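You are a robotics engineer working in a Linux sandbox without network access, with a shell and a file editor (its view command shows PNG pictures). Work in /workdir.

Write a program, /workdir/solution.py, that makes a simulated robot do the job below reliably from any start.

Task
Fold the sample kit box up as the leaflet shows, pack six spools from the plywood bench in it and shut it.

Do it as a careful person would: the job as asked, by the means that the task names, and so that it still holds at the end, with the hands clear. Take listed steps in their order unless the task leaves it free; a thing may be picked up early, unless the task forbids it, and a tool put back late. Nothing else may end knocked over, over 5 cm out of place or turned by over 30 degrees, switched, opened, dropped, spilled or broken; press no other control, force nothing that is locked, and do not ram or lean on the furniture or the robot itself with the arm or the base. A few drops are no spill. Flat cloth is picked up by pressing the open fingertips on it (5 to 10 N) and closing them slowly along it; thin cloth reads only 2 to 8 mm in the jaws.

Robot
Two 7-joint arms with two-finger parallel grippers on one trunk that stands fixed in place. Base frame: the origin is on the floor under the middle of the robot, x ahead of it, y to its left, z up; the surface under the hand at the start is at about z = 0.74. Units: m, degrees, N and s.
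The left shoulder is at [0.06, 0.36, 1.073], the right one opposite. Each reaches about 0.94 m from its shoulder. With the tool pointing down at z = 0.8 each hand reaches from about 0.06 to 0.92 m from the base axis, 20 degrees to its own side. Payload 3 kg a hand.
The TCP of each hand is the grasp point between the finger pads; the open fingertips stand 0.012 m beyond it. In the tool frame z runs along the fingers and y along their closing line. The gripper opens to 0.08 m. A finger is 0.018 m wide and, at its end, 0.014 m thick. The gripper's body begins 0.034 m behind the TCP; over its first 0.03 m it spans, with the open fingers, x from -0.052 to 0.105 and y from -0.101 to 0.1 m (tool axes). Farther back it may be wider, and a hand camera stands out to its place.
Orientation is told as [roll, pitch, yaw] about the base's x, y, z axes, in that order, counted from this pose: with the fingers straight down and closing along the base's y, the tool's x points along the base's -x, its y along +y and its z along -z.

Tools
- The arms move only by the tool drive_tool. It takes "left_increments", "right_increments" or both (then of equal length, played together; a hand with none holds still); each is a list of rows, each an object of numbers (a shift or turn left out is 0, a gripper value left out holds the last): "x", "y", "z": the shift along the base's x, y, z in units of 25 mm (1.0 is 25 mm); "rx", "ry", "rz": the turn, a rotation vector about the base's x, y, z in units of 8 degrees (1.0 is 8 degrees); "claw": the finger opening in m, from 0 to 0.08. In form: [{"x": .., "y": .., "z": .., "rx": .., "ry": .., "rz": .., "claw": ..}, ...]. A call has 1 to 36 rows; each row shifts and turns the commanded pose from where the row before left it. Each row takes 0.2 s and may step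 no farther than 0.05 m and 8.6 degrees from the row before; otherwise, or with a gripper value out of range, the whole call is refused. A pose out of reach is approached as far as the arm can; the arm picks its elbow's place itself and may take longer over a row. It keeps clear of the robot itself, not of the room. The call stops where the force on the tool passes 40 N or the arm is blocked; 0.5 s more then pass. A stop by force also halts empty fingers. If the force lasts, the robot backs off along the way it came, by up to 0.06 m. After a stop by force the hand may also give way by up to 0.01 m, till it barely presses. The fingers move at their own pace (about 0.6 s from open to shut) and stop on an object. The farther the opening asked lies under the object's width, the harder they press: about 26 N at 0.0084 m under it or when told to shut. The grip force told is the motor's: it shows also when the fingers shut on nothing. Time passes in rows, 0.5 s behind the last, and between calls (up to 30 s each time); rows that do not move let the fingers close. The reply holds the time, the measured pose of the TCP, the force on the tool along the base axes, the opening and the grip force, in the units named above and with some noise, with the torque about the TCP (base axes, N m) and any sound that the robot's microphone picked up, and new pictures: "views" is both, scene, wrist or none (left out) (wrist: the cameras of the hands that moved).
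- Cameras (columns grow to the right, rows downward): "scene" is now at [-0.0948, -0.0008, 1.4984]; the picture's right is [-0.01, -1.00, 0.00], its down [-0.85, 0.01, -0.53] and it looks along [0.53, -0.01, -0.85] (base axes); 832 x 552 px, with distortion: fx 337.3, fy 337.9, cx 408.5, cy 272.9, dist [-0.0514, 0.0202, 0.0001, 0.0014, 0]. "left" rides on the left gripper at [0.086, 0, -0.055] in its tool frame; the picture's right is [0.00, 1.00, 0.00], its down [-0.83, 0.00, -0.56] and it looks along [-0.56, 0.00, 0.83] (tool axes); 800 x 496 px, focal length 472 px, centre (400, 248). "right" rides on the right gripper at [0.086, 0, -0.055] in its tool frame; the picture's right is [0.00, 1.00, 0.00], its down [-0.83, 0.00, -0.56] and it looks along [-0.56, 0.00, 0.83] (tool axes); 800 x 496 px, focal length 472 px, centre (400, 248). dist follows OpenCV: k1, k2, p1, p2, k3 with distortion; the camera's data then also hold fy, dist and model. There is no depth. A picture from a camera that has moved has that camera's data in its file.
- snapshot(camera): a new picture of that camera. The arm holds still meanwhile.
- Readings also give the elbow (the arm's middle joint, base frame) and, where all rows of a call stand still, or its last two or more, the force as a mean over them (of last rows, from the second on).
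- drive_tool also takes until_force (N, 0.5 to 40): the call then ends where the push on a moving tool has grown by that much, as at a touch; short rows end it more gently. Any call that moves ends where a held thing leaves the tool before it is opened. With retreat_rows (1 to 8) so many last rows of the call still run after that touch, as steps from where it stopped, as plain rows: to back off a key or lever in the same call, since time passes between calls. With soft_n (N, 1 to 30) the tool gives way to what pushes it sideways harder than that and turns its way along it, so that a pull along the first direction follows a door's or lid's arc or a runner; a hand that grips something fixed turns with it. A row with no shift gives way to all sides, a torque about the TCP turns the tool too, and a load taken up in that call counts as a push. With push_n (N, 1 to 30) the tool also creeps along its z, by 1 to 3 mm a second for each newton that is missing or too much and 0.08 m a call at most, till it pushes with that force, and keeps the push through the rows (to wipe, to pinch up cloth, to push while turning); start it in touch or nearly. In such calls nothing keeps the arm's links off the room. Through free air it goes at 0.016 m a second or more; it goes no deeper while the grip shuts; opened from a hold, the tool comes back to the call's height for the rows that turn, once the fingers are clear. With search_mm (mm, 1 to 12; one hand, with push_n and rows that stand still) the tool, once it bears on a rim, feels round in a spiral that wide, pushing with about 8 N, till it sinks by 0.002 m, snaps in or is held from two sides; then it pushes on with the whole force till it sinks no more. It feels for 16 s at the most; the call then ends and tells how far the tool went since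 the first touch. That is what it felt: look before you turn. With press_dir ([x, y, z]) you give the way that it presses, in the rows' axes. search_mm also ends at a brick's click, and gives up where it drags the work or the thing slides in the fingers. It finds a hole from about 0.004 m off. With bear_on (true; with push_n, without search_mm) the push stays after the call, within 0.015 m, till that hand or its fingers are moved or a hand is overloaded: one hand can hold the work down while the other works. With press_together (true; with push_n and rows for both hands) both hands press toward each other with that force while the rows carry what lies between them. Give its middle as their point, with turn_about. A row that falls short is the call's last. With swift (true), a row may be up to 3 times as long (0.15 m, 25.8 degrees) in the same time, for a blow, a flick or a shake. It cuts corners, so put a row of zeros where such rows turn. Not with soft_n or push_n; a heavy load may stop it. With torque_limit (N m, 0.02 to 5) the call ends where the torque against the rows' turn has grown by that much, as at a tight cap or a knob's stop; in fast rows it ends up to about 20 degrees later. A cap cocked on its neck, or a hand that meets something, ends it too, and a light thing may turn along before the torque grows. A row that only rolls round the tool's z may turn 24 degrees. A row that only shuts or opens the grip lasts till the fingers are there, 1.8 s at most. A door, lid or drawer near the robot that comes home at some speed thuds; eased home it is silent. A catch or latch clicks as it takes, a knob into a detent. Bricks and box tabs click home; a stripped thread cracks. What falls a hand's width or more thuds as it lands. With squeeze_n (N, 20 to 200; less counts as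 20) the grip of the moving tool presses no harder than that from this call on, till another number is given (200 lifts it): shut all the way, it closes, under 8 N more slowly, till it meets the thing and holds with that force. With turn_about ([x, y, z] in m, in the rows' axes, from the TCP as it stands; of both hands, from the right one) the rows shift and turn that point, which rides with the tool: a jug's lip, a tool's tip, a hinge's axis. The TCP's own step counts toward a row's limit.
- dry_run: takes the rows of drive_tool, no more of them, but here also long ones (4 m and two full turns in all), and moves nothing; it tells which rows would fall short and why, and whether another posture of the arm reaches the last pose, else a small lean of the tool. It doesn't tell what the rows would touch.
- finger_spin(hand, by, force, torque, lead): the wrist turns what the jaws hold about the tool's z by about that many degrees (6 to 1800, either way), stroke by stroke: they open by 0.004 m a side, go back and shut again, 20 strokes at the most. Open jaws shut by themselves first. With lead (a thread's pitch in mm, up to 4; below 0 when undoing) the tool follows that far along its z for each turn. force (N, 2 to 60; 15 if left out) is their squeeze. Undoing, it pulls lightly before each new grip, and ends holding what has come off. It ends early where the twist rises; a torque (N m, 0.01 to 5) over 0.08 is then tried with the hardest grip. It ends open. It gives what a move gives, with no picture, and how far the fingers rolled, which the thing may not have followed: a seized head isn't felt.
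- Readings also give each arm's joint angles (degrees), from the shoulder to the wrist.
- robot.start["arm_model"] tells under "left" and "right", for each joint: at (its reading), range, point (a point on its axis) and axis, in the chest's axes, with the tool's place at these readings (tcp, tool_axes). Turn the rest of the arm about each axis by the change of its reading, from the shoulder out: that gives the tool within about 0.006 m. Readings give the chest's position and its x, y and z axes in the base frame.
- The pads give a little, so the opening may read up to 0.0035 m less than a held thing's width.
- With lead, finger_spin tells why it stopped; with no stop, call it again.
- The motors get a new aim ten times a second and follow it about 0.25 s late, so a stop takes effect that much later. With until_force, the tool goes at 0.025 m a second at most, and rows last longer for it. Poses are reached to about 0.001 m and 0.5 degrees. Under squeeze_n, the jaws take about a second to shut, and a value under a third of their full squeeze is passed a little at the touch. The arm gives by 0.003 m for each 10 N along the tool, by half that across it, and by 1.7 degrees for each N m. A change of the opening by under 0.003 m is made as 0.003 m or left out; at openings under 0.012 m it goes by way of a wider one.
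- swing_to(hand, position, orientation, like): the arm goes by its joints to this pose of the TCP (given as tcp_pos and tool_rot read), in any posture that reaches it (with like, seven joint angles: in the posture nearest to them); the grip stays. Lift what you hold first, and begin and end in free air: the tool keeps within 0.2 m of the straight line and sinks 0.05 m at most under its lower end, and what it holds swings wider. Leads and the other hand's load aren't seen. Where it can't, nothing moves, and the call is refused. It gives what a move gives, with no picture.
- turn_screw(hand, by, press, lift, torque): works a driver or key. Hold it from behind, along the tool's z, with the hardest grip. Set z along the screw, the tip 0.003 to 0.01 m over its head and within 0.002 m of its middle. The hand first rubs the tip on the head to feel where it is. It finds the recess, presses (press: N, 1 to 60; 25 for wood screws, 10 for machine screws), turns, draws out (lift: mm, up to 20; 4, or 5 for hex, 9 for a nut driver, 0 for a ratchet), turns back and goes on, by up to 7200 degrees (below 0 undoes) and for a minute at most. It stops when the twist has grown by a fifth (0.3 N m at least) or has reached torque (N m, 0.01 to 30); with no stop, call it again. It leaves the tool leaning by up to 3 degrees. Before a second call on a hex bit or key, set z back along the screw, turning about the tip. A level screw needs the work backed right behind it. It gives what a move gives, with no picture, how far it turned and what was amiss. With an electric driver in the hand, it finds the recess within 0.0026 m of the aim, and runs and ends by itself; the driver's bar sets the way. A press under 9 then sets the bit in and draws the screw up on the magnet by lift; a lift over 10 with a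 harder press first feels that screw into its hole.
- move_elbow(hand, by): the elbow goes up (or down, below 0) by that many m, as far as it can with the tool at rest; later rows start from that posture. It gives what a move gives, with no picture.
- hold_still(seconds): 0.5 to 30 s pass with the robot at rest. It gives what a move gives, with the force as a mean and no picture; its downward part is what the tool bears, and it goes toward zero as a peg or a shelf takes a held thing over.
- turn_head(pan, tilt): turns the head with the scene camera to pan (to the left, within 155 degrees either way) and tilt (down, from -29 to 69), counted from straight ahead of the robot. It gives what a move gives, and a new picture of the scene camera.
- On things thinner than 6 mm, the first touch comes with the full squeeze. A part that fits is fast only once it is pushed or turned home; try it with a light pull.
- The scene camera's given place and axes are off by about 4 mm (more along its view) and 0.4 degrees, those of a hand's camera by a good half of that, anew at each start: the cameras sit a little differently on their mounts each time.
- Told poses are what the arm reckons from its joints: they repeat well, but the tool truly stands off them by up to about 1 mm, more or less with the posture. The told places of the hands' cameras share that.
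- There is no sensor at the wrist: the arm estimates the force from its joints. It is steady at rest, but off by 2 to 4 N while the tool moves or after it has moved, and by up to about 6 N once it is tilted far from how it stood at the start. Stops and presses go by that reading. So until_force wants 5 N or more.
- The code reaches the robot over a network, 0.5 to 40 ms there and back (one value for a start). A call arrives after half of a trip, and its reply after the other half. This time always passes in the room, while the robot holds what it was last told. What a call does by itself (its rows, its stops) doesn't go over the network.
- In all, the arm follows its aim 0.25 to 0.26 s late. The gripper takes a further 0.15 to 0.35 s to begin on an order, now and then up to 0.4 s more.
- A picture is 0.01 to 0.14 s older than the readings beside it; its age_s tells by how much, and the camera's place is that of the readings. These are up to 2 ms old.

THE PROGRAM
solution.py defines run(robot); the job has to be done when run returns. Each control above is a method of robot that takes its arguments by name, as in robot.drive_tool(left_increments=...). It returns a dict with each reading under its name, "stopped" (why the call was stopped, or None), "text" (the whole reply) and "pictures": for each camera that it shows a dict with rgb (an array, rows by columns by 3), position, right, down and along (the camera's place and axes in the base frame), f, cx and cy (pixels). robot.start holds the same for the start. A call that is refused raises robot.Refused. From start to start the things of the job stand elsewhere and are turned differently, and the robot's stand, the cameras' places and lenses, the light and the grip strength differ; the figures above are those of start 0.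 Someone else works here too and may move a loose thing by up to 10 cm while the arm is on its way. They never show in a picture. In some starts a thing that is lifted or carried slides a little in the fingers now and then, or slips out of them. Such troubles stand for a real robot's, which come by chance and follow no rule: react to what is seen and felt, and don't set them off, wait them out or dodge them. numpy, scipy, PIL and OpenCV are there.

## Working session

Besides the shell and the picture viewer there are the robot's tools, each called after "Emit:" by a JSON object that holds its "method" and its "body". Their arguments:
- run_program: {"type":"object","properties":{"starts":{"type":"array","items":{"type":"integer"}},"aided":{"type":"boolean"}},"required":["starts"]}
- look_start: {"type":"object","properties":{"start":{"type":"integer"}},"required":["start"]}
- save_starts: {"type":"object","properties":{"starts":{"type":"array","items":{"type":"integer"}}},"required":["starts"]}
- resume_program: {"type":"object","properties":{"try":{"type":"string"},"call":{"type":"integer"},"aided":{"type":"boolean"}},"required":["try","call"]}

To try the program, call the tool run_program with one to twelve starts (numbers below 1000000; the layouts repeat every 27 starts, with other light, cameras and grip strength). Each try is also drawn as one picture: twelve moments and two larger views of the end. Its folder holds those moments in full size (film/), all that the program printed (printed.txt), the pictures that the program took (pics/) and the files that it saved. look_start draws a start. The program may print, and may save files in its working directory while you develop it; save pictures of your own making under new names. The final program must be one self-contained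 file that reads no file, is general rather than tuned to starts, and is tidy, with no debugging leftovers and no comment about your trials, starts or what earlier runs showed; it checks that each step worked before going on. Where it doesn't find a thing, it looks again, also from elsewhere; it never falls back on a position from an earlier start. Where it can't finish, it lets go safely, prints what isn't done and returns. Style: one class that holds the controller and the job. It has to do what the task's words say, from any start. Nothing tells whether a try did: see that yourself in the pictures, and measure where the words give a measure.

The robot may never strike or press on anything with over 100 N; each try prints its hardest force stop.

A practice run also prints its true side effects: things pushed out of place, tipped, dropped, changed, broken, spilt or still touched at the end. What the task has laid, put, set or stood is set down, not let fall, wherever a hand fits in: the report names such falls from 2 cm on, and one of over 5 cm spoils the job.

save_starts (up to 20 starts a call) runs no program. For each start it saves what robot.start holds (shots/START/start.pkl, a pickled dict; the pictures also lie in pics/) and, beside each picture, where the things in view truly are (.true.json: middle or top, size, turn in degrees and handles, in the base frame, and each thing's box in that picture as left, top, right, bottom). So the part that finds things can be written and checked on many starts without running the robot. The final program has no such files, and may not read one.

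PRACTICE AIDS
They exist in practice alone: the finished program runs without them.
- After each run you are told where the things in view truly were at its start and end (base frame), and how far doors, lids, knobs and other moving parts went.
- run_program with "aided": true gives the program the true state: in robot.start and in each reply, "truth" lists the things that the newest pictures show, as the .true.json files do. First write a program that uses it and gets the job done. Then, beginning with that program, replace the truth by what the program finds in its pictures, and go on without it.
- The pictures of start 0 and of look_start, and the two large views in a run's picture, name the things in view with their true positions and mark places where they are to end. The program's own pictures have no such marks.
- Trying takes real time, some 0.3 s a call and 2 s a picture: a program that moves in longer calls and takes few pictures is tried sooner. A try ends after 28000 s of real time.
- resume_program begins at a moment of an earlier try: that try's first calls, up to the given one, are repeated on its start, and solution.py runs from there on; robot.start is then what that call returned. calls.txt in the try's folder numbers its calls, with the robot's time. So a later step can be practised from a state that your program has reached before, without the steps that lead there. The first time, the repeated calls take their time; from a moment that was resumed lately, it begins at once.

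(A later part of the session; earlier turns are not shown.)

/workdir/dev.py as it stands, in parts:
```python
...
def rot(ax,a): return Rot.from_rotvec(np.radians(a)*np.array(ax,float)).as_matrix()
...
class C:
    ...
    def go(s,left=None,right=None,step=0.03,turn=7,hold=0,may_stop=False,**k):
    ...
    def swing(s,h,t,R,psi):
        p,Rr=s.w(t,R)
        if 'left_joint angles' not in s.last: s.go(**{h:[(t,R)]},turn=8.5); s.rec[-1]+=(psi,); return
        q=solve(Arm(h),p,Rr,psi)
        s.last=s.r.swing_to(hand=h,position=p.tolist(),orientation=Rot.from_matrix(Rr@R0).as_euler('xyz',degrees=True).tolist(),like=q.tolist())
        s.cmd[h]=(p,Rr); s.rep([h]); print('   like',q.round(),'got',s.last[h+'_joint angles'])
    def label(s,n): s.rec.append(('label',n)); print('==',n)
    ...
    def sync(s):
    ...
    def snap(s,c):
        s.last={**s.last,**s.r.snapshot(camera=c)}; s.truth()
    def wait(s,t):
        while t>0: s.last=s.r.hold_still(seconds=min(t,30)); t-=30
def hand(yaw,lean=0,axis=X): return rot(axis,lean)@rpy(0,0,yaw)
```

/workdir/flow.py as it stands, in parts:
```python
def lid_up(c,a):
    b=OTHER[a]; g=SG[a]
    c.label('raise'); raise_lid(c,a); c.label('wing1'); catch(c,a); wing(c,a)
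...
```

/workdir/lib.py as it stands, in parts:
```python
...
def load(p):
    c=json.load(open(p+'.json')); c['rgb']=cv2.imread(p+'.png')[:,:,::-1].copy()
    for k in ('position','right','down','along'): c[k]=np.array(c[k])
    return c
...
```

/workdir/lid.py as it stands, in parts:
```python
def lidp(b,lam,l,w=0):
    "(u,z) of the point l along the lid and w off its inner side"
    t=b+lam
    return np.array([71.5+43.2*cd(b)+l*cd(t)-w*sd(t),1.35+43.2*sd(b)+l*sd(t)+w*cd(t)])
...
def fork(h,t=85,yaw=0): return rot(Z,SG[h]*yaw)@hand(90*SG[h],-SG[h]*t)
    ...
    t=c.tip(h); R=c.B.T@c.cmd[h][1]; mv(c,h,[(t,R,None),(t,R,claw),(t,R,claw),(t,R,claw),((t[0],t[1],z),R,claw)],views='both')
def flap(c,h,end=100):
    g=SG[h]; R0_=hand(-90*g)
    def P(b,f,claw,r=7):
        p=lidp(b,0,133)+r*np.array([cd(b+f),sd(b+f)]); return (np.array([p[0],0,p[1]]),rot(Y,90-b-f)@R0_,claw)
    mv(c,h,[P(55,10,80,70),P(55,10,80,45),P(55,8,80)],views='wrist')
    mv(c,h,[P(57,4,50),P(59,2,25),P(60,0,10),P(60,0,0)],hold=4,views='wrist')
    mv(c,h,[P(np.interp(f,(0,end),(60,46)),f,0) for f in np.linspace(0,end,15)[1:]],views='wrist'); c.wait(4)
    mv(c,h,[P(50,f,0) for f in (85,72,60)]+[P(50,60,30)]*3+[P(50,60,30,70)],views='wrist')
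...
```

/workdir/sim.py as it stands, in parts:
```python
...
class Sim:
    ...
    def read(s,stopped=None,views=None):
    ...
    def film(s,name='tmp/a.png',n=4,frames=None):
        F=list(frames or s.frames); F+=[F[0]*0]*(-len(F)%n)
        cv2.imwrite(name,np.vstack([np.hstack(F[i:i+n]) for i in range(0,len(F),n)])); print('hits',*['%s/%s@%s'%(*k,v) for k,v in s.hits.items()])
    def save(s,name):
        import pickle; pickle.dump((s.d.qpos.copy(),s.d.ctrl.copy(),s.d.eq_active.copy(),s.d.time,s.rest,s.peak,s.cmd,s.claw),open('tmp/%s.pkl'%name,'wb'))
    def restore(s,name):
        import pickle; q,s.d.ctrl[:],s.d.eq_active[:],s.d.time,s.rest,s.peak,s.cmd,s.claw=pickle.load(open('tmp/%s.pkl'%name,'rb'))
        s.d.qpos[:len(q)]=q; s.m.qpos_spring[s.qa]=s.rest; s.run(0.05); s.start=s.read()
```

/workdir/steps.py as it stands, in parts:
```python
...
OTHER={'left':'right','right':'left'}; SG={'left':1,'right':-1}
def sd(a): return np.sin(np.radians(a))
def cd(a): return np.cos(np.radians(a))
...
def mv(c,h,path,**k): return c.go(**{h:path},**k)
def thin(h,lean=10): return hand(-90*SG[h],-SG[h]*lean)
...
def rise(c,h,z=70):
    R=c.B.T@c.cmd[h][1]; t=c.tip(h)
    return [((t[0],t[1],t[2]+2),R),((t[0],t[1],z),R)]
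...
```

```bash
cd /workdir
ls tmp | head -50; ls runs/032_start0; tail -5 runs/032_start0/calls.txt; tail -30 runs/032_start0/printed.txt; cat mk.sh f.sh lib.py mont.py
```

```text
a.png
a1.png
b.png
ears.pkl
flap.pkl
front.pkl
grid.png
o1.txt
o2.txt
raised.pkl
rec.pkl
sides.pkl
wing1.pkl
wings.pkl
z0.png
calls.txt
film
film.png
pics
printed.txt
solution.py
100 257.8 s drive_tool
101 259.9 s drive_tool
102 266.4 s hold_still
103 266.4 s snapshot
104 268.2 s drive_tool
    BOX [0.402, -0.024, 0.742] -85.0 t0, FW=89.4, IN=89.6, TOP=91.0, lbe=84.3, lfe=89.6, ls=90.7, rbe=85.4, rs=89.3
t229.8 l tip[-76.3  10.5  20.1] F[ 2.2 -0.4  0.7] o9.3 239 l7/hand
    BOX [0.396, -0.023, 0.769] -85.0 t22, FW=89.4, IN=89.8, TOP=90.8, lbe=84.3, lfe=89.6, ls=90.7, rbe=85.4, rs=89.3
t230.7 r tip[ 156.2 -109.9   73.4] F[-0.7 -0.3  0.3] o0.0 197 l7/hand
    BOX [0.396, -0.023, 0.769] -84.0 t22, FW=89.4, IN=89.8, LID=-1.0, TOP=90.8, lfe=89.6, ls=90.7, rbe=85.4, rs=89.3
t232.8 l tip[-68.1   9.4  21.1] F[-0.3  2.7 10.9] o10.9 r tip[ 149.5 -109.4   76.4] F[-0.2 -0.7 -2.4] o0.0 163 l7/hand
    BOX [0.406, -0.023, 0.754] -84.0 t9, FW=90.6, IN=89.8, LID=7.0, TOP=90.9, lfe=90.0, ls=90.5, rbe=85.4, rlw=6.6, rs=89.3
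t235.2 r tip[  73.  -110.6   95.7] F[ 1.8  0.9 -1.9] o0.0 163 l7/hand
    BOX [0.403, -0.025, 0.746] -86.0 t3, BW=90.6, FW=90.6, IN=89.8, LID=7.3, TOP=90.9, lfe=90.0, ls=90.5, rlw=3.5, rs=89.3
t240.9 r tip[ 167.8 -110.6   63.7] F[-1.8 -1.6  0.1] o0.0 164 l7/hand
    BOX [0.404, -0.021, 0.742] -83.0 t0, FW=89.4, IN=89.9, LID=0.9, TOP=90.8, lbe=86.8, lfe=89.6, ls=90.5, rbe=85.6, rlw=1.4
t243.2 l tip[-68.3  10.8  89.7] F[0.6 0.3 0.2] o30.4 190 l7/hand
    BOX [0.401, -0.021, 0.741] -83.0 t0, FW=89.3, IN=89.5, LID=0.8, TOP=89.6, ls=90.5, rbe=85.5, rlw=1.4, rs=89.3
== wing1
t245.7 l tip[-11.6  20.1 109.9] F[-0.8  2.1 -0.1] o30.4 148 hand/l6
   like [-14.  23.  59. 139. -48.  34.  89.] got [-11.3, 21.9, 56.7, 138.9, -45.4, 32.7, 87.5]
    BOX [0.401, -0.02, 0.742] -83.0 t0, FW=89.3, IN=89.5, LID=0.7, TOP=89.6, lbe=86.7, ls=90.5, rbe=85.5, rlw=1.4
t249.2 l tip[-11.9  19.8   3.9] F[-1.4  8.1 30.3] o70.4 r tip[ 167.9 -110.6   63.7] F[-0.7 -0.9  0. ] o0.0 128 l7/hand
    BOX [0.399, -0.016, 0.741] -82.0 t0, BW=44.2, FW=89.3, LID=0.6, TOP=89.6, lbe=86.7, ls=90.5, rbe=85.5, rlw=1.4, rs=89.3
t251.7 r tip[  79.7 -110.1   96.8] F[ 1.5 -0.3 -0.1] o0.0 133 hand/l7
    BOX [0.399, -0.017, 0.741] -82.0 t0, BW=90.6, FW=89.3, IN=89.5, LID=6.0, TOP=89.6, ls=90.5, rbe=90.0, rlw=2.9, rs=89.3
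t255.5 r tip[ 65.1 -96.2  97.1] F[-1.  -2.8  2.6] o39.4 116 hand/l7
    BOX [0.398, -0.018, 0.741] -83.0 t0, BW=87.1, FW=89.3, IN=89.5, LID=9.2, TOP=89.6, ls=90.5, rbe=89.3, rlw=78.2, rs=89.3
t257.8 r tip[ 61.6 -78.3  96.8] F[ 0.1 -4.7  2. ] o22.4 97 hand/l7
    BOX [0.398, -0.018, 0.741] -83.0 t0, BW=85.5, FW=89.3, IN=89.5, LID=6.2, TOP=89.6, ls=90.5, rbe=89.2, rlw=119.2
t259.9 r tip[ 67.3 -72.5  96.9] F[ 0.8 -5.4  0.7] o13.4 96 hand/l7
    BOX [0.398, -0.018, 0.741] -82.0 t0, BW=86.6, FW=89.3, LID=3.4, TOP=89.6, ls=90.5, rbe=89.3, rlw=144.8, rs=89.3
    BOX [0.398, -0.017, 0.741] -82.0 t0, BW=87.0, FLAP=-1.4, FW=89.3, LID=3.4, TOP=89.6, ls=90.5, rbe=89.3, rlw=144.9, rs=89.3
t268.2 r tip[  75.3 -134.1   97. ] F[-0.6  1.7  0. ] o80.0 154 hand/l7
    BOX [0.398, -0.017, 0.741] -82.0 t0, BW=42.7, FW=89.3, IN=89.5, TOP=89.6, lbe=86.5, ls=90.5, rbe=85.5, rlw=85.3, rs=89.3
cat arm.py dev.py steps.py lid.py flow.py e.py | sed "s/views=.both./views=V/g" > solution.py
cut -c1-220 | sed 's/FW=[0-9.]*, //; s/IN=[0-9.]*, //; s/TOP=[0-9.]*, //; s/[lr]fe=[0-9.]*, //g'
import cv2,numpy as np,json
def load(p):
    c=json.load(open(p+'.json')); c['rgb']=cv2.imread(p+'.png')[:,:,::-1].copy()
    for k in ('position','right','down','along'): c[k]=np.array(c[k])
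    return c
def project(c,P):
    d=np.asarray(P,float)-c['position']
    z=d@c['along']; x=d@c['right']/z; y=d@c['down']/z
    if 'dist' in c:
        k1,k2,p1,p2,k3=c['dist']; r2=x*x+y*y; g=1+k1*r2+k2*r2*r2+k3*r2**3
        x,y=x*g+2*p1*x*y+p2*(r2+2*x*x), y*g+p1*(r2+2*y*y)+2*p2*x*y
    return np.stack([c['f']*x+c['cx'],c.get('fy',c['f'])*y+c['cy']],-1)
def ortho(c,o,yaw,ur,vr,z,res):
    # u ahead (picture up), v left (picture left)
    u=np.arange(ur[1],ur[0],-res); v=np.arange(vr[1],vr[0],-res)
    V,U=np.meshgrid(v,u); a=np.radians(yaw)
    P=np.stack([o[0]+U*np.cos(a)-V*np.sin(a),o[1]+U*np.sin(a)+V*np.cos(a),np.full_like(U,z)],-1)
    q=project(c,P).astype(np.float32)
    return cv2.remap(c['rgb'],q[...,0],q[...,1],cv2.INTER_CUBIC)
import sys,cv2,glob,numpy as np
# mont.py RUN CAM first last cols [width]
run,cam=sys.argv[1:3]; a,b,n=map(int,sys.argv[3:6]); W=int(sys.argv[6]) if len(sys.argv)>6 else 500
F=sorted(glob.glob('runs/%s/pics/*_%s.png'%(run,cam))); F=F[a:b if b else None]
I=[]
for f in F:
    im=cv2.imread(f)
    if len(sys.argv)>7: x0,y0,x1,y1=map(int,sys.argv[7].split(',')); im=im[y0:y1,x0:x1]
    im=cv2.resize(im,(W,W*im.shape[0]//im.shape[1]),interpolation=cv2.INTER_AREA if W<im.shape[1] else cv2.INTER_CUBIC); cv2.putText(im,f.split('/')[-1][:-4],(3,14),0,0.5,(0,255,255)); I.append(im)
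I+=[I[0]*0]*(-len(I)%n)
cv2.imwrite('tmp/a.png',np.vstack([np.hstack(I[i:i+n]) for i in range(0,len(I),n)]))
```

View /workdir/start0/pics/000_scene.png

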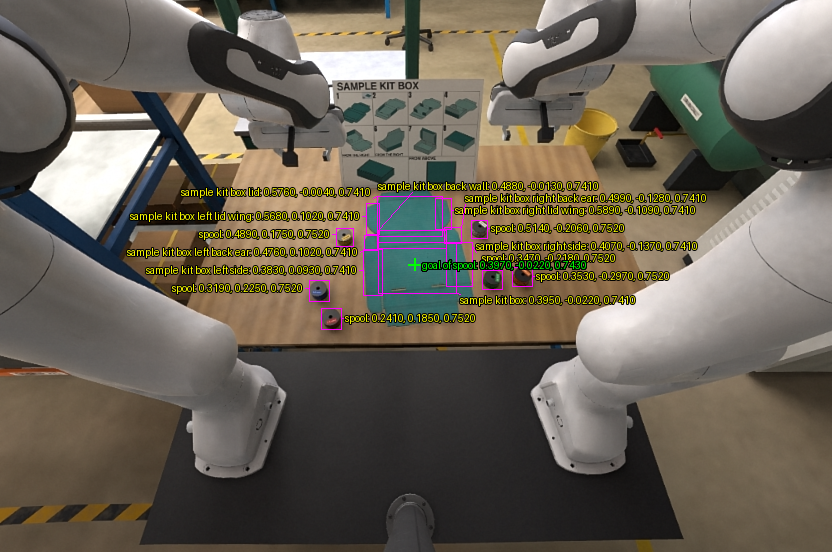

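View /workdir/runs/032_start0/film.png

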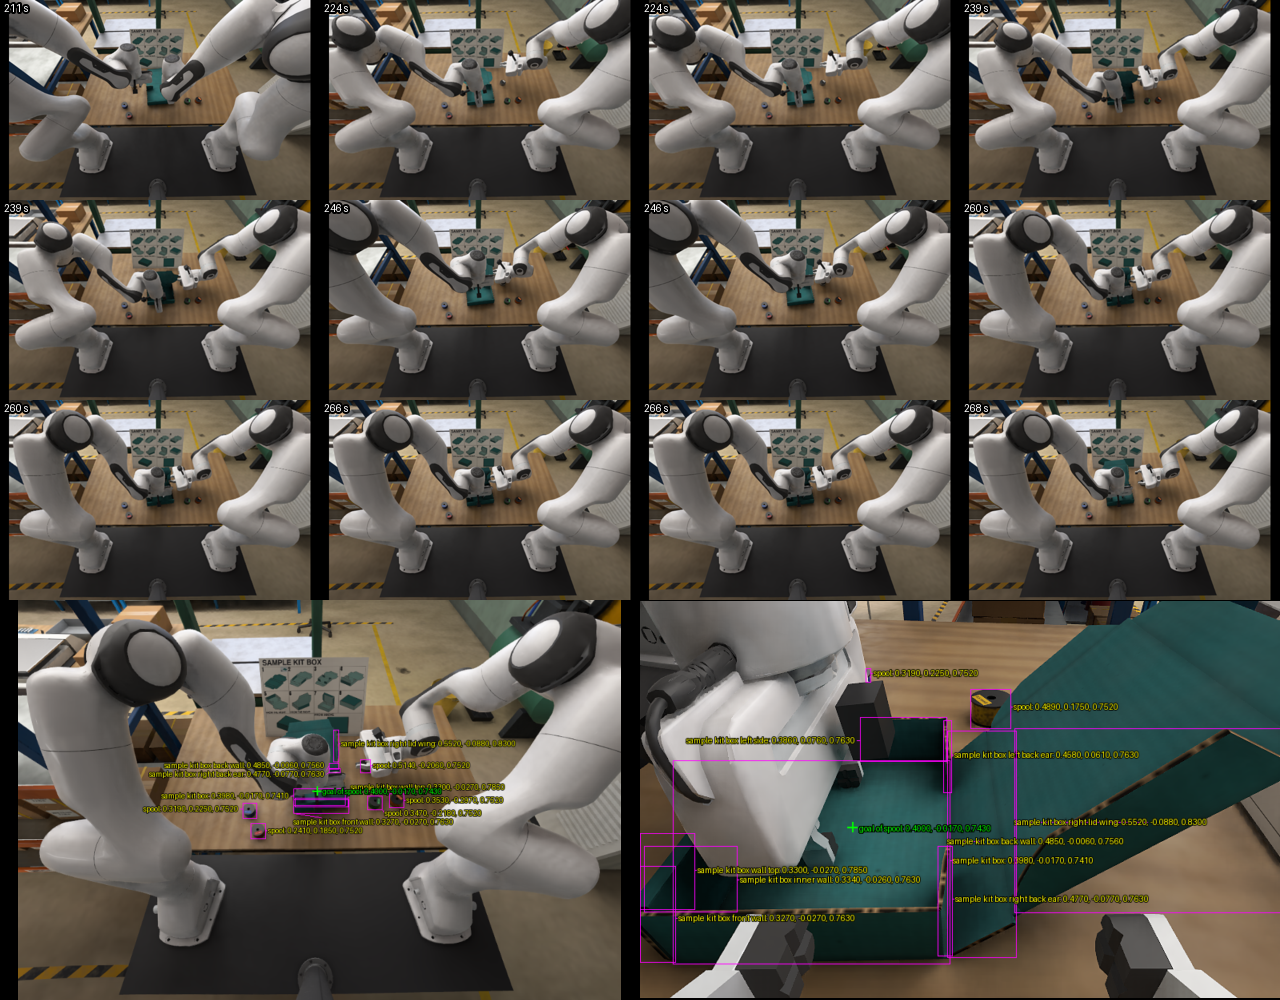

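```bash
cd /workdir && ls runs/003_start0/pics runs/002_start1/pics pics; python3 - <<'EOF'
import json
T=json.load(open('shots/0/pics/000_scene.true.json')) if __import__('os').path.exists('shots/0/pics/000_scene.true.json') else None
print(json.dumps(T,indent=0)[:5000] if T else 'none')
EOF
ls shots/0 shots/0/pics
```

```text
pics:

runs/002_start1/pics:
000_left.json
000_left.png
000_right.json
000_right.png
000_scene.json
000_scene.png

runs/003_start0/pics:
000_left.json
000_left.png
000_right.json
000_right.png
000_scene.json
000_scene.png
002_left.json
002_left.png
003_left.json
003_left.png
004_left.json
004_left.png
006_left.json
006_left.png
007_left.json
007_left.png
007_scene.json
007_scene.png
008_left.json
008_left.png
008_scene.json
008_scene.png
009_left.json
009_left.png
009_scene.json
009_scene.png
{
"time_s": 0.0,
"things": [
{
"name": "sample kit box",
"centre": [
0.395,
-0.022,
0.741
],
"size": [
0.188,
0.143,
0.003
],
"yaw": -84.0,
"tilt": 0,
"foot_top_z": [
0.74,
0.743
],
"box": [
378,
242,
456,
293
]
},
{
"name": "spool",
"centre": [
0.489,
0.175,
0.752
],
"size": [
0.044,
0.044,
0.024
],
"yaw": -54.0,
"tilt": 0,
"foot_top_z": [
0.74,
0.764
],
"box": [
336,
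228,
353,
246
]
},
{
"name": "sample kit box inside",
"top": [
0.397,
-0.022,
0.743
],
"size": [
0.161,
0.106
],
"yaw": -84.0
},
{
"name": "spool",
"centre": [
0.514,
-0.206,
0.752
],
"size": [
0.044,
0.044,
0.024
],
"yaw": 40.0,
"tilt": 0,
"foot_top_z": [
0.74,
0.764
],
"box": [
471,
220,
487,
238
]
},
{
"name": "spool",
"centre": [
0.347,
-0.218,
0.752
],
"size": [
0.044,
0.044,
0.024
],
"yaw": -11.0,
"tilt": 0,
"foot_top_z": [
0.74,
0.764
],
"box": [
482,
270,
502,
289
]
},
{
"name": "spool",
"centre": [
0.319,
0.225,
0.752
],
"size": [
0.044,
0.044,
0.024
],
"yaw": -96.0,
"tilt": 0,
"foot_top_z": [
0.74,
0.764
],
"box": [
309,
280,
329,
301
]
},
{
"name": "spool",
"centre": [
0.241,
0.185,
0.752
],
"size": [
0.044,
0.044,
0.024
],
"yaw": -72.0,
"tilt": 0,
"foot_top_z": [
0.74,
0.764
],
"box": [
321,
308,
341,
329
]
},
{
"name": "spool",
"centre": [
0.353,
-0.297,
0.752
],
"size": [
0.044,
0.044,
0.024
],
"yaw": 38.0,
"tilt": 0,
"foot_top_z": [
0.74,
0.764
],
"box": [
512,
267,
532,
286
]
},
{
"name": "sample kit box left lid wing",
"centre": [
0.568,
0.102,
0.741
],
"handles": [
[
0.576,
0.113,
0.741
]
],
"moves": "turns",
"axis": [
0.99,
0.1,
0.0
],
"pivot": [
0.567,
0.085,
0.741
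],
"now": 0.0,
"shut_open": [
90.0,
0.0
],
"box": [
366,
203,
379,
234
]
},
{
"name": "sample kit box left back ear",
"centre": [
0.476,
0.102,
0.741
],
"handles": [
[
0.494,
0.095,
0.741
]
],
"moves": "turns",
"axis": [
0.1,
-0.99,
0.0
],
"pivot": [
0.451,
0.1,
0.741
],
"now": 0.0,
"shut_open": [
90.0,
0.0
],
"box": [
364,
235,
377,
250
]
},
{
"name": "sample kit box right lid wing",
"centre": [
0.589,
-0.109,
0.741
],
"handles": [
[
0.6,
-0.118,
0.741
]
],
"moves": "turns",
"axis": [
-0.99,
-0.1,
0.0
],
"pivot": [
0.585,
-0.093,
0.741
],
"now": 0.0,
"shut_open": [
90.0,
0.0
],
"box": [
435,
198,
451,
229
]
},
{
"name": "sample kit box right back ear",
"centre": [
0.499,
-0.128,
0.741
],
"handles": [
[
0.517,
-0.122,
0.741
]
],
"moves": "turns",
"axis": [
0.1,
-0.99,
0.0
],
"pivot": [
0.475,
-0.131,
0.741
],
"now": 0.0,
"shut_open": [
90.0,
0.0
],
"box": [
444,
227,
461,
243
]
},
{
"name": "sample kit box left side",
"centre": [
0.383,
0.093,
0.741
],
"moves": "turns",
"axis": [
0.99,
0.1,
0.0
],
"pivot": [
0.386,
0.071,
0.741
],
"now": 0.0,
"shut_open": [
90.0,
0.0
],
"box": [
363,
249,
382,
295
]
},
{
"name": "sample kit box lid",
"centre": [
0.576,
-0.004,
0.741
],
"moves": "turns",
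"axis": [
0.1,
-0.99,
0.0
],
"pivot": [
0.509,
-0.011,
0.741
],
"now": 0.0,
"shut_open": [
90.0,
0.0
],
"box": [
377,
196,
442,
236
]
},
{
"name": "sample kit box back wall",
"centre": [
0.488,
-0.013,
0.741
],
"moves": "turns",
"axis": [
0.1,
-0.99,
0.0
],
"pivot": [
0.466,
-0.015,
0.741
],
"now": -0.0,
"shut_open": [
90.0,
0.0
],
"box": [
378,
230,
446,
248
]
},
{
"name": "sample kit box right side",
"centre": [
0.407,
-0.137,
0.741
],
"moves": "turns",
"axis": [
-0.99,
-0.1,
0.0
],
"pivot": [
0.405,
-0.116,
0.741
],
"now": 0.0,
"shut_open": [
90.0,
0.0
],
"box": [
446,
242,
472,
286
]
}
]
}
shots/0:
pics
start.pkl

shots/0/pics:
000_left.json
000_left.png
000_left.true.json
000_right.json
000_right.png
000_right.true.json
000_scene.json
000_scene.png
000_scene.true.json
```

```bash
cd /workdir && python3 mont.py 003_start0 left 0 0 3 520 && ls runs/004_start0/pics
```

```text
000_left.json
000_left.png
000_right.json
000_right.png
000_scene.json
000_scene.png
002_left.json
002_left.png
002_right.json
002_right.png
002_scene.json
002_scene.png
005_left.json
005_left.png
005_right.json
005_right.png
005_scene.json
005_scene.png
031_right.json
031_right.png
```

View /workdir/tmp/a.png

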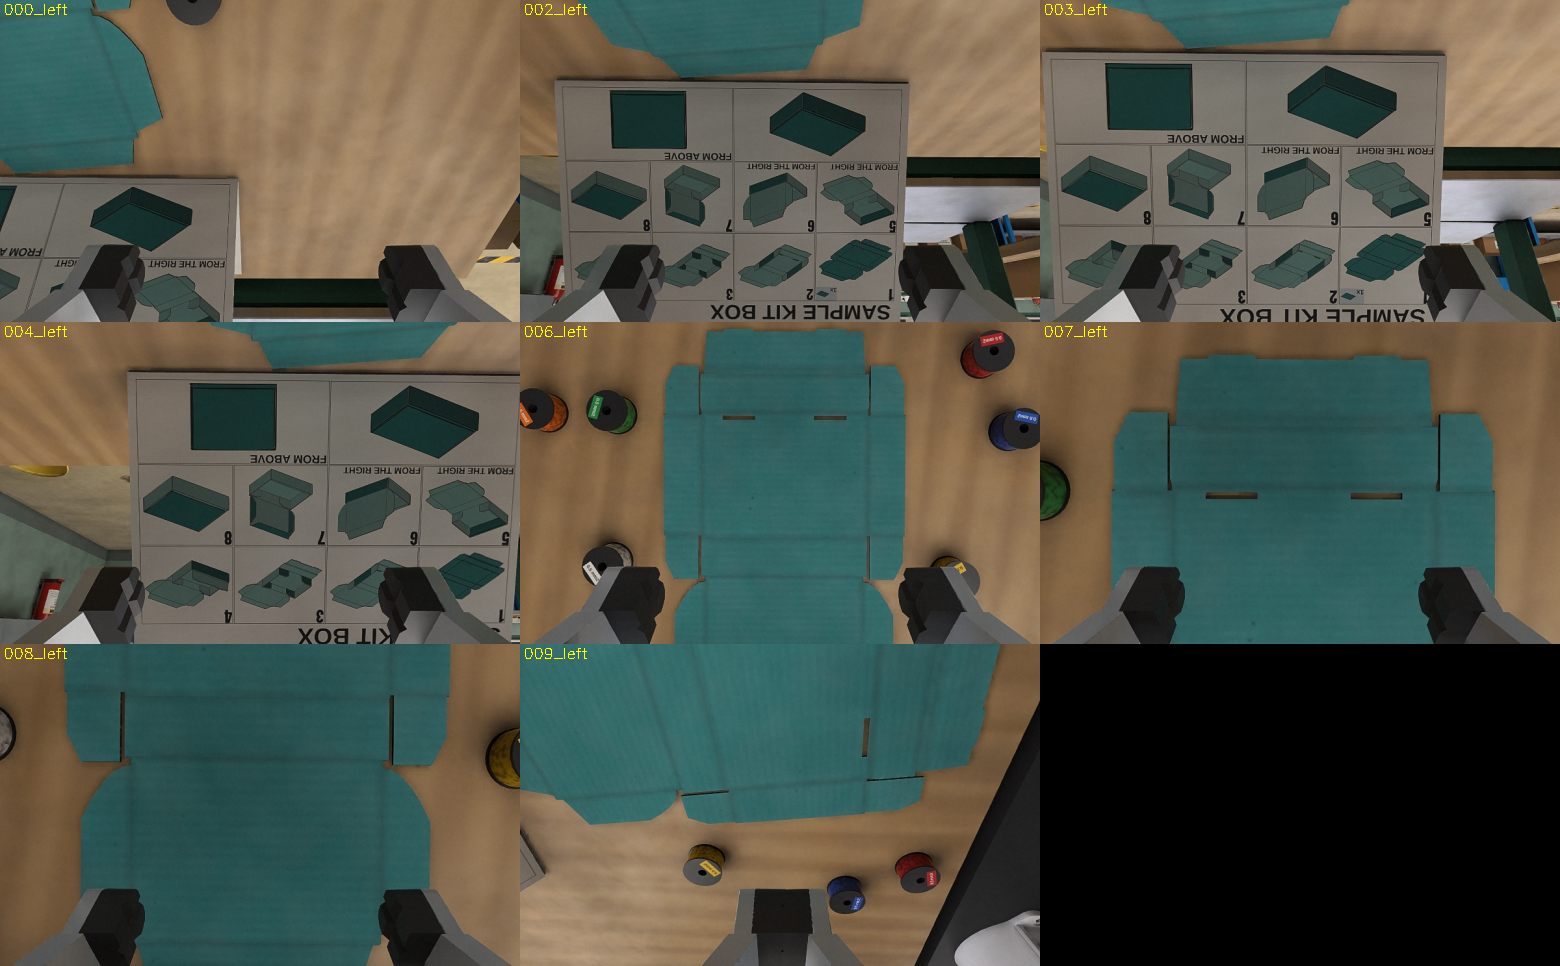

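```bash
cd /workdir && cat t3.py t4.py kin.py k3.py
```

```text
from sim import *
from arm import *
import pickle
for f in 'dev steps lid flow'.split(): exec(open(f+'.py').read())
s=Sim(mu=float(sys.argv[1]),muf=float(sys.argv[2])); s.restore('front'); c=C(s); c.sync(); s.view=(-50,25); s.zoom=900; s.at=(80,0,100)
try:
    c.go(right=[((60,-180,150),hand(90),0)]); lid_up(c,'right'); wing2(c,'right'); s.save('wings')
finally: s.film(n=5); pickle.dump(c.rec,open('tmp/rec.pkl','wb'))
from sim import *
from arm import *
exec(open('dev.py').read()); exec(open('steps.py').read()); exec(open('lid.py').read())
s=Sim(mu=float(sys.argv[1]),muf=float(sys.argv[2]),spools=[(0.2+0.06*i,0.5) for i in range(6)]); s.restore('flap'); c=C(s); c.sync(); s.view=(100,15); s.zoom=1200; s.at=(30,0,90)
for i in range(6):
    s.d.qpos[len(s.d.qpos)-42+7*i:][:3]=c.o+c.B@np.array([(-21,27)[i%2],(i//2-1)*51,15])/1000
try:
    c.go(left=[((150,60,250),thin('left'),0),((150,200,200),hand(0),0),((150,200,200),fork('left',60),0)],right=[((-70,-100,150),hand(0),0)]); shut(c,'left')
finally: s.film(n=4)
"""Replays recorded waypoints (box frame) on the arm model for several layouts."""
from arm import *
LAY=[(0.395,-0.022,6),(0.498,0.046,7),(0.486,-0.128,16),(0.418,0,20),(0.375,0.012,15),(0.576,0.013,5),(0.466,-0.116,-7),(0.38,-0.089,11),(0.428,-0.055,-13),(0.495,0.022,-19)]
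A={h:Arm(h) for h in ('left','right')}; M=np.diag([1.,-1,1]); OT={'left':'right','right':'left'}
def Rz(a): return rv(np.radians([0,0,a]))
def W(l,t,R):
    B=Rz(l[2]); R=B@R; return np.array([l[0],l[1],0.74])+B@np.array(t)/1000-0.012*R[:,2],R
def world(cp,l):
    "lowest point over the table; distance ahead of the leaflet's face"
    a=np.radians(l[2]); x0=l[0]+0.2824*np.cos(a)+0.075*abs(np.sin(a))+0.005
    P=np.concatenate([cp[0][5:]*t+cp[1][5:]*(1-t) for t in (0,.25,.5,.75,1)]); r=np.tile(cp[2][5:],5)
    low=(P[:,2]-r).min()-0.74
    q=P-[x0,l[1]+0.2*np.sin(a)*0,0.74]; s=np.clip(q@[0.342,0,0.94],0,0.282); d=q-s[:,None]*[0.342,0,0.94]; d[:,1]=np.maximum(np.abs(d[:,1])-0.3,0)
    return round(1000*low),round(1000*(np.linalg.norm(d,axis=1)-r).min())
def measure(q,l):
    cp={h:caps(A[h],q[h]) for h in q}; D=between(cp['left'],cp['right']); D[10:,10:]=1
    out={'arms':amin(D)}
    out['own']=min(amin(between([x[6:] for x in cp[h]],[x[:3] for x in cp[h]]),6)+(h[0],) for h in q)
    out['lim']=min((round(float(m.min())),h[0]+str(m.argmin()+1)) for h in q for m in [np.minimum(q[h]-A[h].lim[:,0],A[h].lim[:,1]-q[h])])
    w={h:world(cp[h],l) for h in q}; out['leaf']=min((w[h][1],h[0]) for h in q)
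    return out
def replay(rec,l,mirror=False,q=None,verbose=False):
    q=dict(q or {h:A[h].at.copy() for h in A}); res={}; label='-'
    for e in rec:
        if e[0]=='label': label=e[1]; continue
        T={(OT[h] if mirror else h):W(l,M@t if mirror else t,M@R@M if mirror else R) for h,(t,R) in e[1].items()}
        psi=e[2] if len(e)>2 else None
        if psi is not None:
            (h,(p,R)),=T.items(); q0=q[h]; q1=solve(A[h],p,R,psi); n=int(np.abs(q1-q0).max()/12)+1
            for i in range(1,n+1):
                q[h]=q0+(q1-q0)*i/n; m=measure(q,l); r=res.setdefault(label,m)
                for k in m: r[k]=min(r[k],m[k])
            if verbose: print(label,'swing',h,q[h].round(),m)
            continue
        S={h:A[h].fk(q[h])[:2] for h in T}; w={h:Rot.from_matrix(T[h][1]@S[h][1].T).as_rotvec() for h in T}
        n=int(max(max(np.linalg.norm(T[h][0]-S[h][0])/0.04,np.linalg.norm(w[h])/0.25) for h in T))+1
        for i in range(1,n+1):
            for h in T:
                p,R=S[h][0]+(T[h][0]-S[h][0])*i/n,rv(w[h]*i/n)@S[h][1]
                s0=swivel(A[h],q[h]); q[h]=track(A[h],q[h],p,R,None if psi is None else s0+(psi-s0)/(n-i+1))
            m=measure(q,l); r=res.setdefault(label,m)
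            for k in m: r[k]=min(r[k],m[k])
        if verbose: print(label,{h:(q[h].round(),round(swivel(A[h],q[h]))) for h in T},m)
    return res,q
def sweep(rec,mirror=False,L=LAY):
    R=[replay(rec,l,mirror)[0] for l in L]
    for lab in R[0]:
        print('%-10s'%lab,' | '.join('%s %s'%(k,' '.join(map(str,min(r[lab][k]+('@%d'%i,) for i,r in enumerate(R))))) for k in R[0][lab]))
from kin import *
import sys
rec=pickle.load(open('tmp/rec.pkl','rb')); rec=rec[[e[0] for e in rec].index('label'):]
I=[i for i,e in enumerate(rec) if len(e)>2]
for ps in eval(sys.argv[1]):
    r=list(rec)
    for i,p in zip(I,ps): r[i]=r[i][:2]+(p,)
    r.insert(I[-1]+1,('label','work'))
    print(ps)
    for j,l in enumerate(LAY):
        o=[]
        for m in (False,True):
            x=replay(r,l,m)[0]['work']; o.append('%4d %-11s own %3d lim %3d %s leaf %3d'%(x['arms'][0],'/'.join(x['arms'][1:]),x['own'][0],*x['lim'],x['leaf'][0]))
        print('  ',j,' || '.join(o))
```

```bash
cd /workdir && cp lid.py old_lid2.py && python3 - <<'EOF'
s=open('lid.py').read()
s=s[:s.index('def flap(')]
s+='''def flap(c,h,f1=80,end=168,t0=43):
    g=SG[h]; v=g*30
    def Rr(al): return rot(Y,90-al)@thin(h,12)
    def U(p): return np.array([p[0],v,p[1]])
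    def d(a): return np.array([cd(a),sd(a)])
    def K(t,claw,low=20): return (U(lidp(t,0,168)+[1.35-claw/2+np.interp(t,(t0,t0+8),(15,0)),-low]),Rr(90),claw)
    def P(t,f,claw,r=11): return (U(lidp(t,0,133)+r*d(t+f)),Rr(t+f),claw)
    p=K(t0,80,-60); c.swing(h,p[0],p[1],30)
    mv(c,h,[K(t0,80)],views='both')
    mv(c,h,[K(t,80) for t in (t0+8,60,70)]+[K(80,50),K(87,20),P(88,2,0)],step=0.015,hold=4,views='both')
    mv(c,h,[P(np.interp(f,(0,f1),(88,33)),f,0) for f in np.linspace(0,f1,12)[1:]],step=0.02,views='both'); c.wait(6)
    mv(c,h,[P(t,f,0) for t,f in ((38,66),(43,55),(46,47))]+[P(46,47,30)]*3+[P(46,47,30,60)],views='both')
def pinch(c,h,end=168,t0=43,f0=45):
    g=SG[h]; v=g*30; R=thin(h,12); T=85
    def U(p): return np.array([p[0],v,p[1]])
    def d(a): return np.array([cd(a),sd(a)])
    def on(t,f,r): return lidp(t,0,133)+r*d(t+f)+1.35*d(t+f-90)
    def A(t,f,r,gap=0,out=0,up=0): return (U(on(t,f,r)+[14+gap/2+out,up]),R,gap)
    mv(c,h,[A(t0,f0,20,0,10,45),A(t0,f0,20,0,10)],views='both')
    mv(c,h,[A(t,f0+np.interp(t,(t0,T),(0,8)),np.interp(t,(t0,T),(20,28))) for t in np.linspace(t0,T,8)],step=0.015,views='both')
    mv(c,h,[A(T,f,r,gap) for f,r,gap in ((62,30,10),(72,32,25),(82,34,40),(92,35,40))],step=0.004,views='both')
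    def B(t,f,r,clear):
        p=on(t,f,r); gap=lidp(t,0,133,-1.35)[0]+clear-p[0]; return (U(p+[gap/2,-1]),R,gap)
    mv(c,h,[B(T,102,22,14),B(86,112,22,10),B(87,122,23,6),B(88,132,23,2)],step=0.003,views='both')
    mv(c,h,[B(89,142,23,0),B(90,155,23,0),B(90,end,23,0)],step=0.002,hold=3,views='both'); c.wait(10); c.snap('scene')
    p=B(90,end,23,0)[0]
    mv(c,h,[(p+[-5,0,5],R,50),(p+[-5,0,8],R,80),(p+[-5,0,8],R,80),(p+[0,0,50],R,80)],views='both')
def shut(c,a,t0=43):
    b=OTHER[a]; g=SG[a]; R=thin(a,12); v=g*40
    def A(t,out=0,up=0):
        u,z=lidp(t,0,133,-1.35)-[0,14] if t<=90 else lidp(90,t-90,119,-1.35)
        return (np.array([u+14+out,v,z+up]),R,0)
    H=rot(X,g*12)@hand(0,-8,Y)
    def Wl(z,st=30): return ((-68,-g*55,z),H,30,st)
    c.go(**{a:[A(t0,12,60),A(t0,12)],b:[Wl(90),Wl(54),Wl(49,2),Wl(42,2)]},views='both')
    mv(c,a,[A(t) for t in list(np.linspace(t0,90,7))+[97,104,111]],step=0.015,views='both')
    mv(c,b,[Wl(55),((-90,-g*110,100),H,30),((-60,-g*220,150),H,30)],views='both')
    mv(c,a,[A(t) for t in (118,125,132,139,146,153,160)],step=0.012,views='both')
    mv(c,a,[A(t) for t in (164,168,172)],step=0.005,views='both')
    mv(c,a,[A(t) for t in (176,180)]+[A(180,0,-3)],step=0.003,views='both'); c.wait(3)
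    mv(c,a,[A(180,0,4),A(180,0,12)],step=0.003,views='both')
    mv(c,a,[A(180,0,80)],views='both'); c.wait(3); c.snap('scene')
'''
open('lid.py','w').write(s)
EOF
cat > t4.py <<'EOF'
from sim import *
from arm import *
import pickle
for f in 'dev steps lid flow'.split(): exec(open(f+'.py').read())
s=Sim(mu=float(sys.argv[1]),muf=float(sys.argv[2])); s.restore('wings'); c=C(s); c.sync(); s.view=(-80,15); s.zoom=1000; s.at=(90,0,120)
try:
    c.label('flap'); c.go(left=[((100,200,220),fork('left'),80)]); flap(c,'left'); pinch(c,'left'); s.save('flap')
    c.label('shut'); c.go(right=rise(c,'right',90)); shut(c,'left')
finally: s.film(n=5); pickle.dump(c.rec,open('tmp/rec.pkl','wb'))
EOF
time python3 t4.py 0.5 1.0 | sh f.sh
```

```text
== flap
t271.3 l tip[100. 200. 220.] F[ 0. -0.  0.] o80.0  
t276.2 l tip[202.3  30.  205.4] F[-0. -0.  0.] o80.0  
t277.3 l tip[202.3  30.  125.4] F[ 0.  0. -0.] o80.0  
    BOX [0.3962, -0.0134, 0.7412] -77.8 t0.0, BW=49.4, lbe=88.2, llw=87.6, ls=92.0, rbe=87.9, rlw=72.8, rs=91.7
t281.2 l tip[ 78.7  31.7 189.3] F[6.1 8.8 2.4] o2.3  
    BOX [0.3956, -0.0132, 0.7412] -77.16 t0.1, BW=81.9, LID=7.4, lbe=89.2, llw=87.5, ls=92.2, rbe=89.1, rlw=72.8, rs=91.7
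t283.9 l tip[215.5  31.1 108.9] F[2.9 5.8 4. ] o2.5  
    BOX [0.3964, -0.0128, 0.7412] -77.83 t0.1, BW=33.9, FLAP=78.3, LID=-1.1, lbe=89.3, llw=87.5, ls=92.1, rbe=89.2, rlw=72.9, rs=91.6
t292.5 l tip[190.8  30.  188. ] F[-0. -0.  0.] o30.0  
    BOX [0.396, -0.0122, 0.7412] -77.51 t0.0, BW=50.9, FLAP=42.7, LID=-0.6, lbe=89.1, llw=87.4, ls=92.1, rbe=89.1, rlw=72.9, rs=91.6
t293.8 l tip[226.4  30.  141.5] F[ 0.  0. -0.] o0.0  
    BOX [0.396, -0.012, 0.7412] -77.47 t0.0, BW=50.8, FLAP=42.7, LID=-0.5, lbe=89.1, llw=87.4, ls=92.1, rbe=89.1, rlw=72.9, rs=91.6
t297.3 l tip[ 82.   30.2 196.3] F[ 5.6  1.1 -0.8] o-0.1  
    BOX [0.3957, -0.012, 0.7412] -77.32 t0.0, BW=80.8, FLAP=45.4, LID=6.9, lbe=89.1, llw=87.4, ls=92.2, rbe=89.1, rlw=72.9, rs=91.6
t299.1 l tip[ 86.1  29.9 184.2] F[ 2.2  0.1 11.4] o40.0  
    BOX [0.3957, -0.0122, 0.7412] -77.4 t0.0, BW=80.0, FLAP=74.0, LID=11.6, lbe=89.2, llw=87.4, ls=92.2, rbe=89.1, rlw=72.9, rs=91.6
t301.8 l tip[ 70.8  29.7 169.2] F[ 6.9 -0.5 18. ] o22.0  
    BOX [0.3953, -0.0125, 0.7411] -77.88 t0.0, BW=54.8, FLAP=75.9, LID=46.5, lbe=89.0, llw=87.4, ls=92.2, rbe=89.0, rlw=73.0, rs=91.6
t304.3 l tip[ 69.5  29.9 161.5] F[ 5.3  0.8 20. ] o7.6  
    BOX [0.3953, -0.0128, 0.7411] -78.24 t0.0, BW=39.9, FLAP=74.0, LID=62.7, lbe=88.9, llw=87.3, ls=92.2, rbe=89.0, rlw=73.1, rs=91.6
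    BOX [0.3954, -0.0129, 0.7411] -78.18 t0.0, BW=39.1, FLAP=73.7, LID=63.7, lbe=88.9, llw=87.2, ls=92.2, rbe=89.0, rlw=73.2, rs=91.6
t316.1 l tip[ 69.6  31.1 202.6] F[ 2.   6.  -4.9] o80.0  
    BOX [0.3957, -0.0128, 0.7412] -78.41 t0.1, BW=51.7, FLAP=45.1, LID=33.5, lbe=88.9, llw=87.1, ls=92.2, rbe=88.9, rlw=73.2, rs=91.6
== shut
t317.4 r tip[-12.9 -19.4  78.7] F[-1.2 -6.3 -6.3] o70.0  
t320.9 l tip[227.3  40.  106.5] F[-0. -0.  0.] o0.0 r tip[-68.  -54.9  50.3] F[-0.8 -0.1 48.7] o28.6  
    BOX [0.3957, -0.0133, 0.7413] -77.93 t0.3, BW=51.2, FLAP=44.6, LID=33.2, lbe=88.7, llw=87.1, ls=92.1, rbe=88.7, rlw=73.2, rs=91.5
t324.6 l tip[ 44.2  40.  156.2] F[0.5 0.2 0.2] o-0.0  
    BOX [0.3952, -0.0135, 0.7413] -78.0 t0.3, BW=71.1, FLAP=45.2, LID=45.1, lbe=88.8, llw=87.1, ls=91.9, rbe=88.8, rlw=73.2, rs=91.5
t326.9 r tip[ -59.8 -219.5  141. ] F[ 0.  -0.1 -0. ] o30.0  
    BOX [0.3913, -0.0163, 0.7413] -76.31 t0.0, BW=69.1, FLAP=45.0, LID=45.5, lbe=88.9, llw=87.1, ls=91.9, rbe=88.9, rlw=73.2, rs=91.5
t330.2 l tip[-26.3  39.7  89.1] F[-2.  -1.3  7.2] o0.3  
    BOX [0.3878, -0.0165, 0.7413] -76.04 t0.0, BW=80.9, FLAP=45.2, LID=77.7, lbe=88.4, llw=16.7, ls=87.2, rbe=89.3, rlw=29.5, rs=92.4
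t331.9 l tip[-32.5  39.8  65.6] F[-1.5 -1.2  8.7] o0.3  
    BOX [0.3884, -0.0162, 0.7413] -76.05 t0.0, BW=80.9, FLAP=45.3, LID=89.6, lbe=88.6, llw=2.9, ls=87.3, rbe=89.2, rlw=6.1, rs=92.4
t333.8 l tip[-34.1  39.9  52.8] F[-2.4 -0.8 27.7] o0.4  
    BOX [0.3882, -0.0161, 0.7412] -76.13 t0.1, BW=81.0, FLAP=18.3, LID=95.6, lbe=90.0, llw=-6.9, ls=87.3, rbe=89.3, rlw=-2.5, rs=92.2
t338.8 l tip[-33.5  39.9  61.5] F[ 0.  -0.3 10. ] o0.0  
    BOX [0.388, -0.016, 0.7413] -76.07 t0.0, BW=80.8, FLAP=42.0, LID=91.7, lbe=92.2, llw=0.5, ls=87.4, rbe=89.3, rlw=1.2, rs=92.2
t339.9 l tip[-33.5  40.  126.3] F[0.  0.  1.2] o-0.0  
    BOX [0.3538, -0.0241, 0.7413] -72.49 t0.0, BW=73.2, FLAP=44.2, LID=62.8, lbe=89.0, llw=61.6, ls=92.3, rbe=89.2, rlw=60.6, rs=92.3
    BOX [0.3538, -0.0241, 0.7413] -72.49 t0.0, BW=73.2, FLAP=44.3, LID=62.9, lbe=89.0, llw=61.6, ls=92.3, rbe=89.1, rlw=60.6, rs=92.3
hits left_body/right_wrist@279.3 FLAP/right_wrist@315.0 LID/left_body@321.2 FLAP/left_body@321.4
real	0m17.898s
user	0m17.694s
sys	0m0.203s
```

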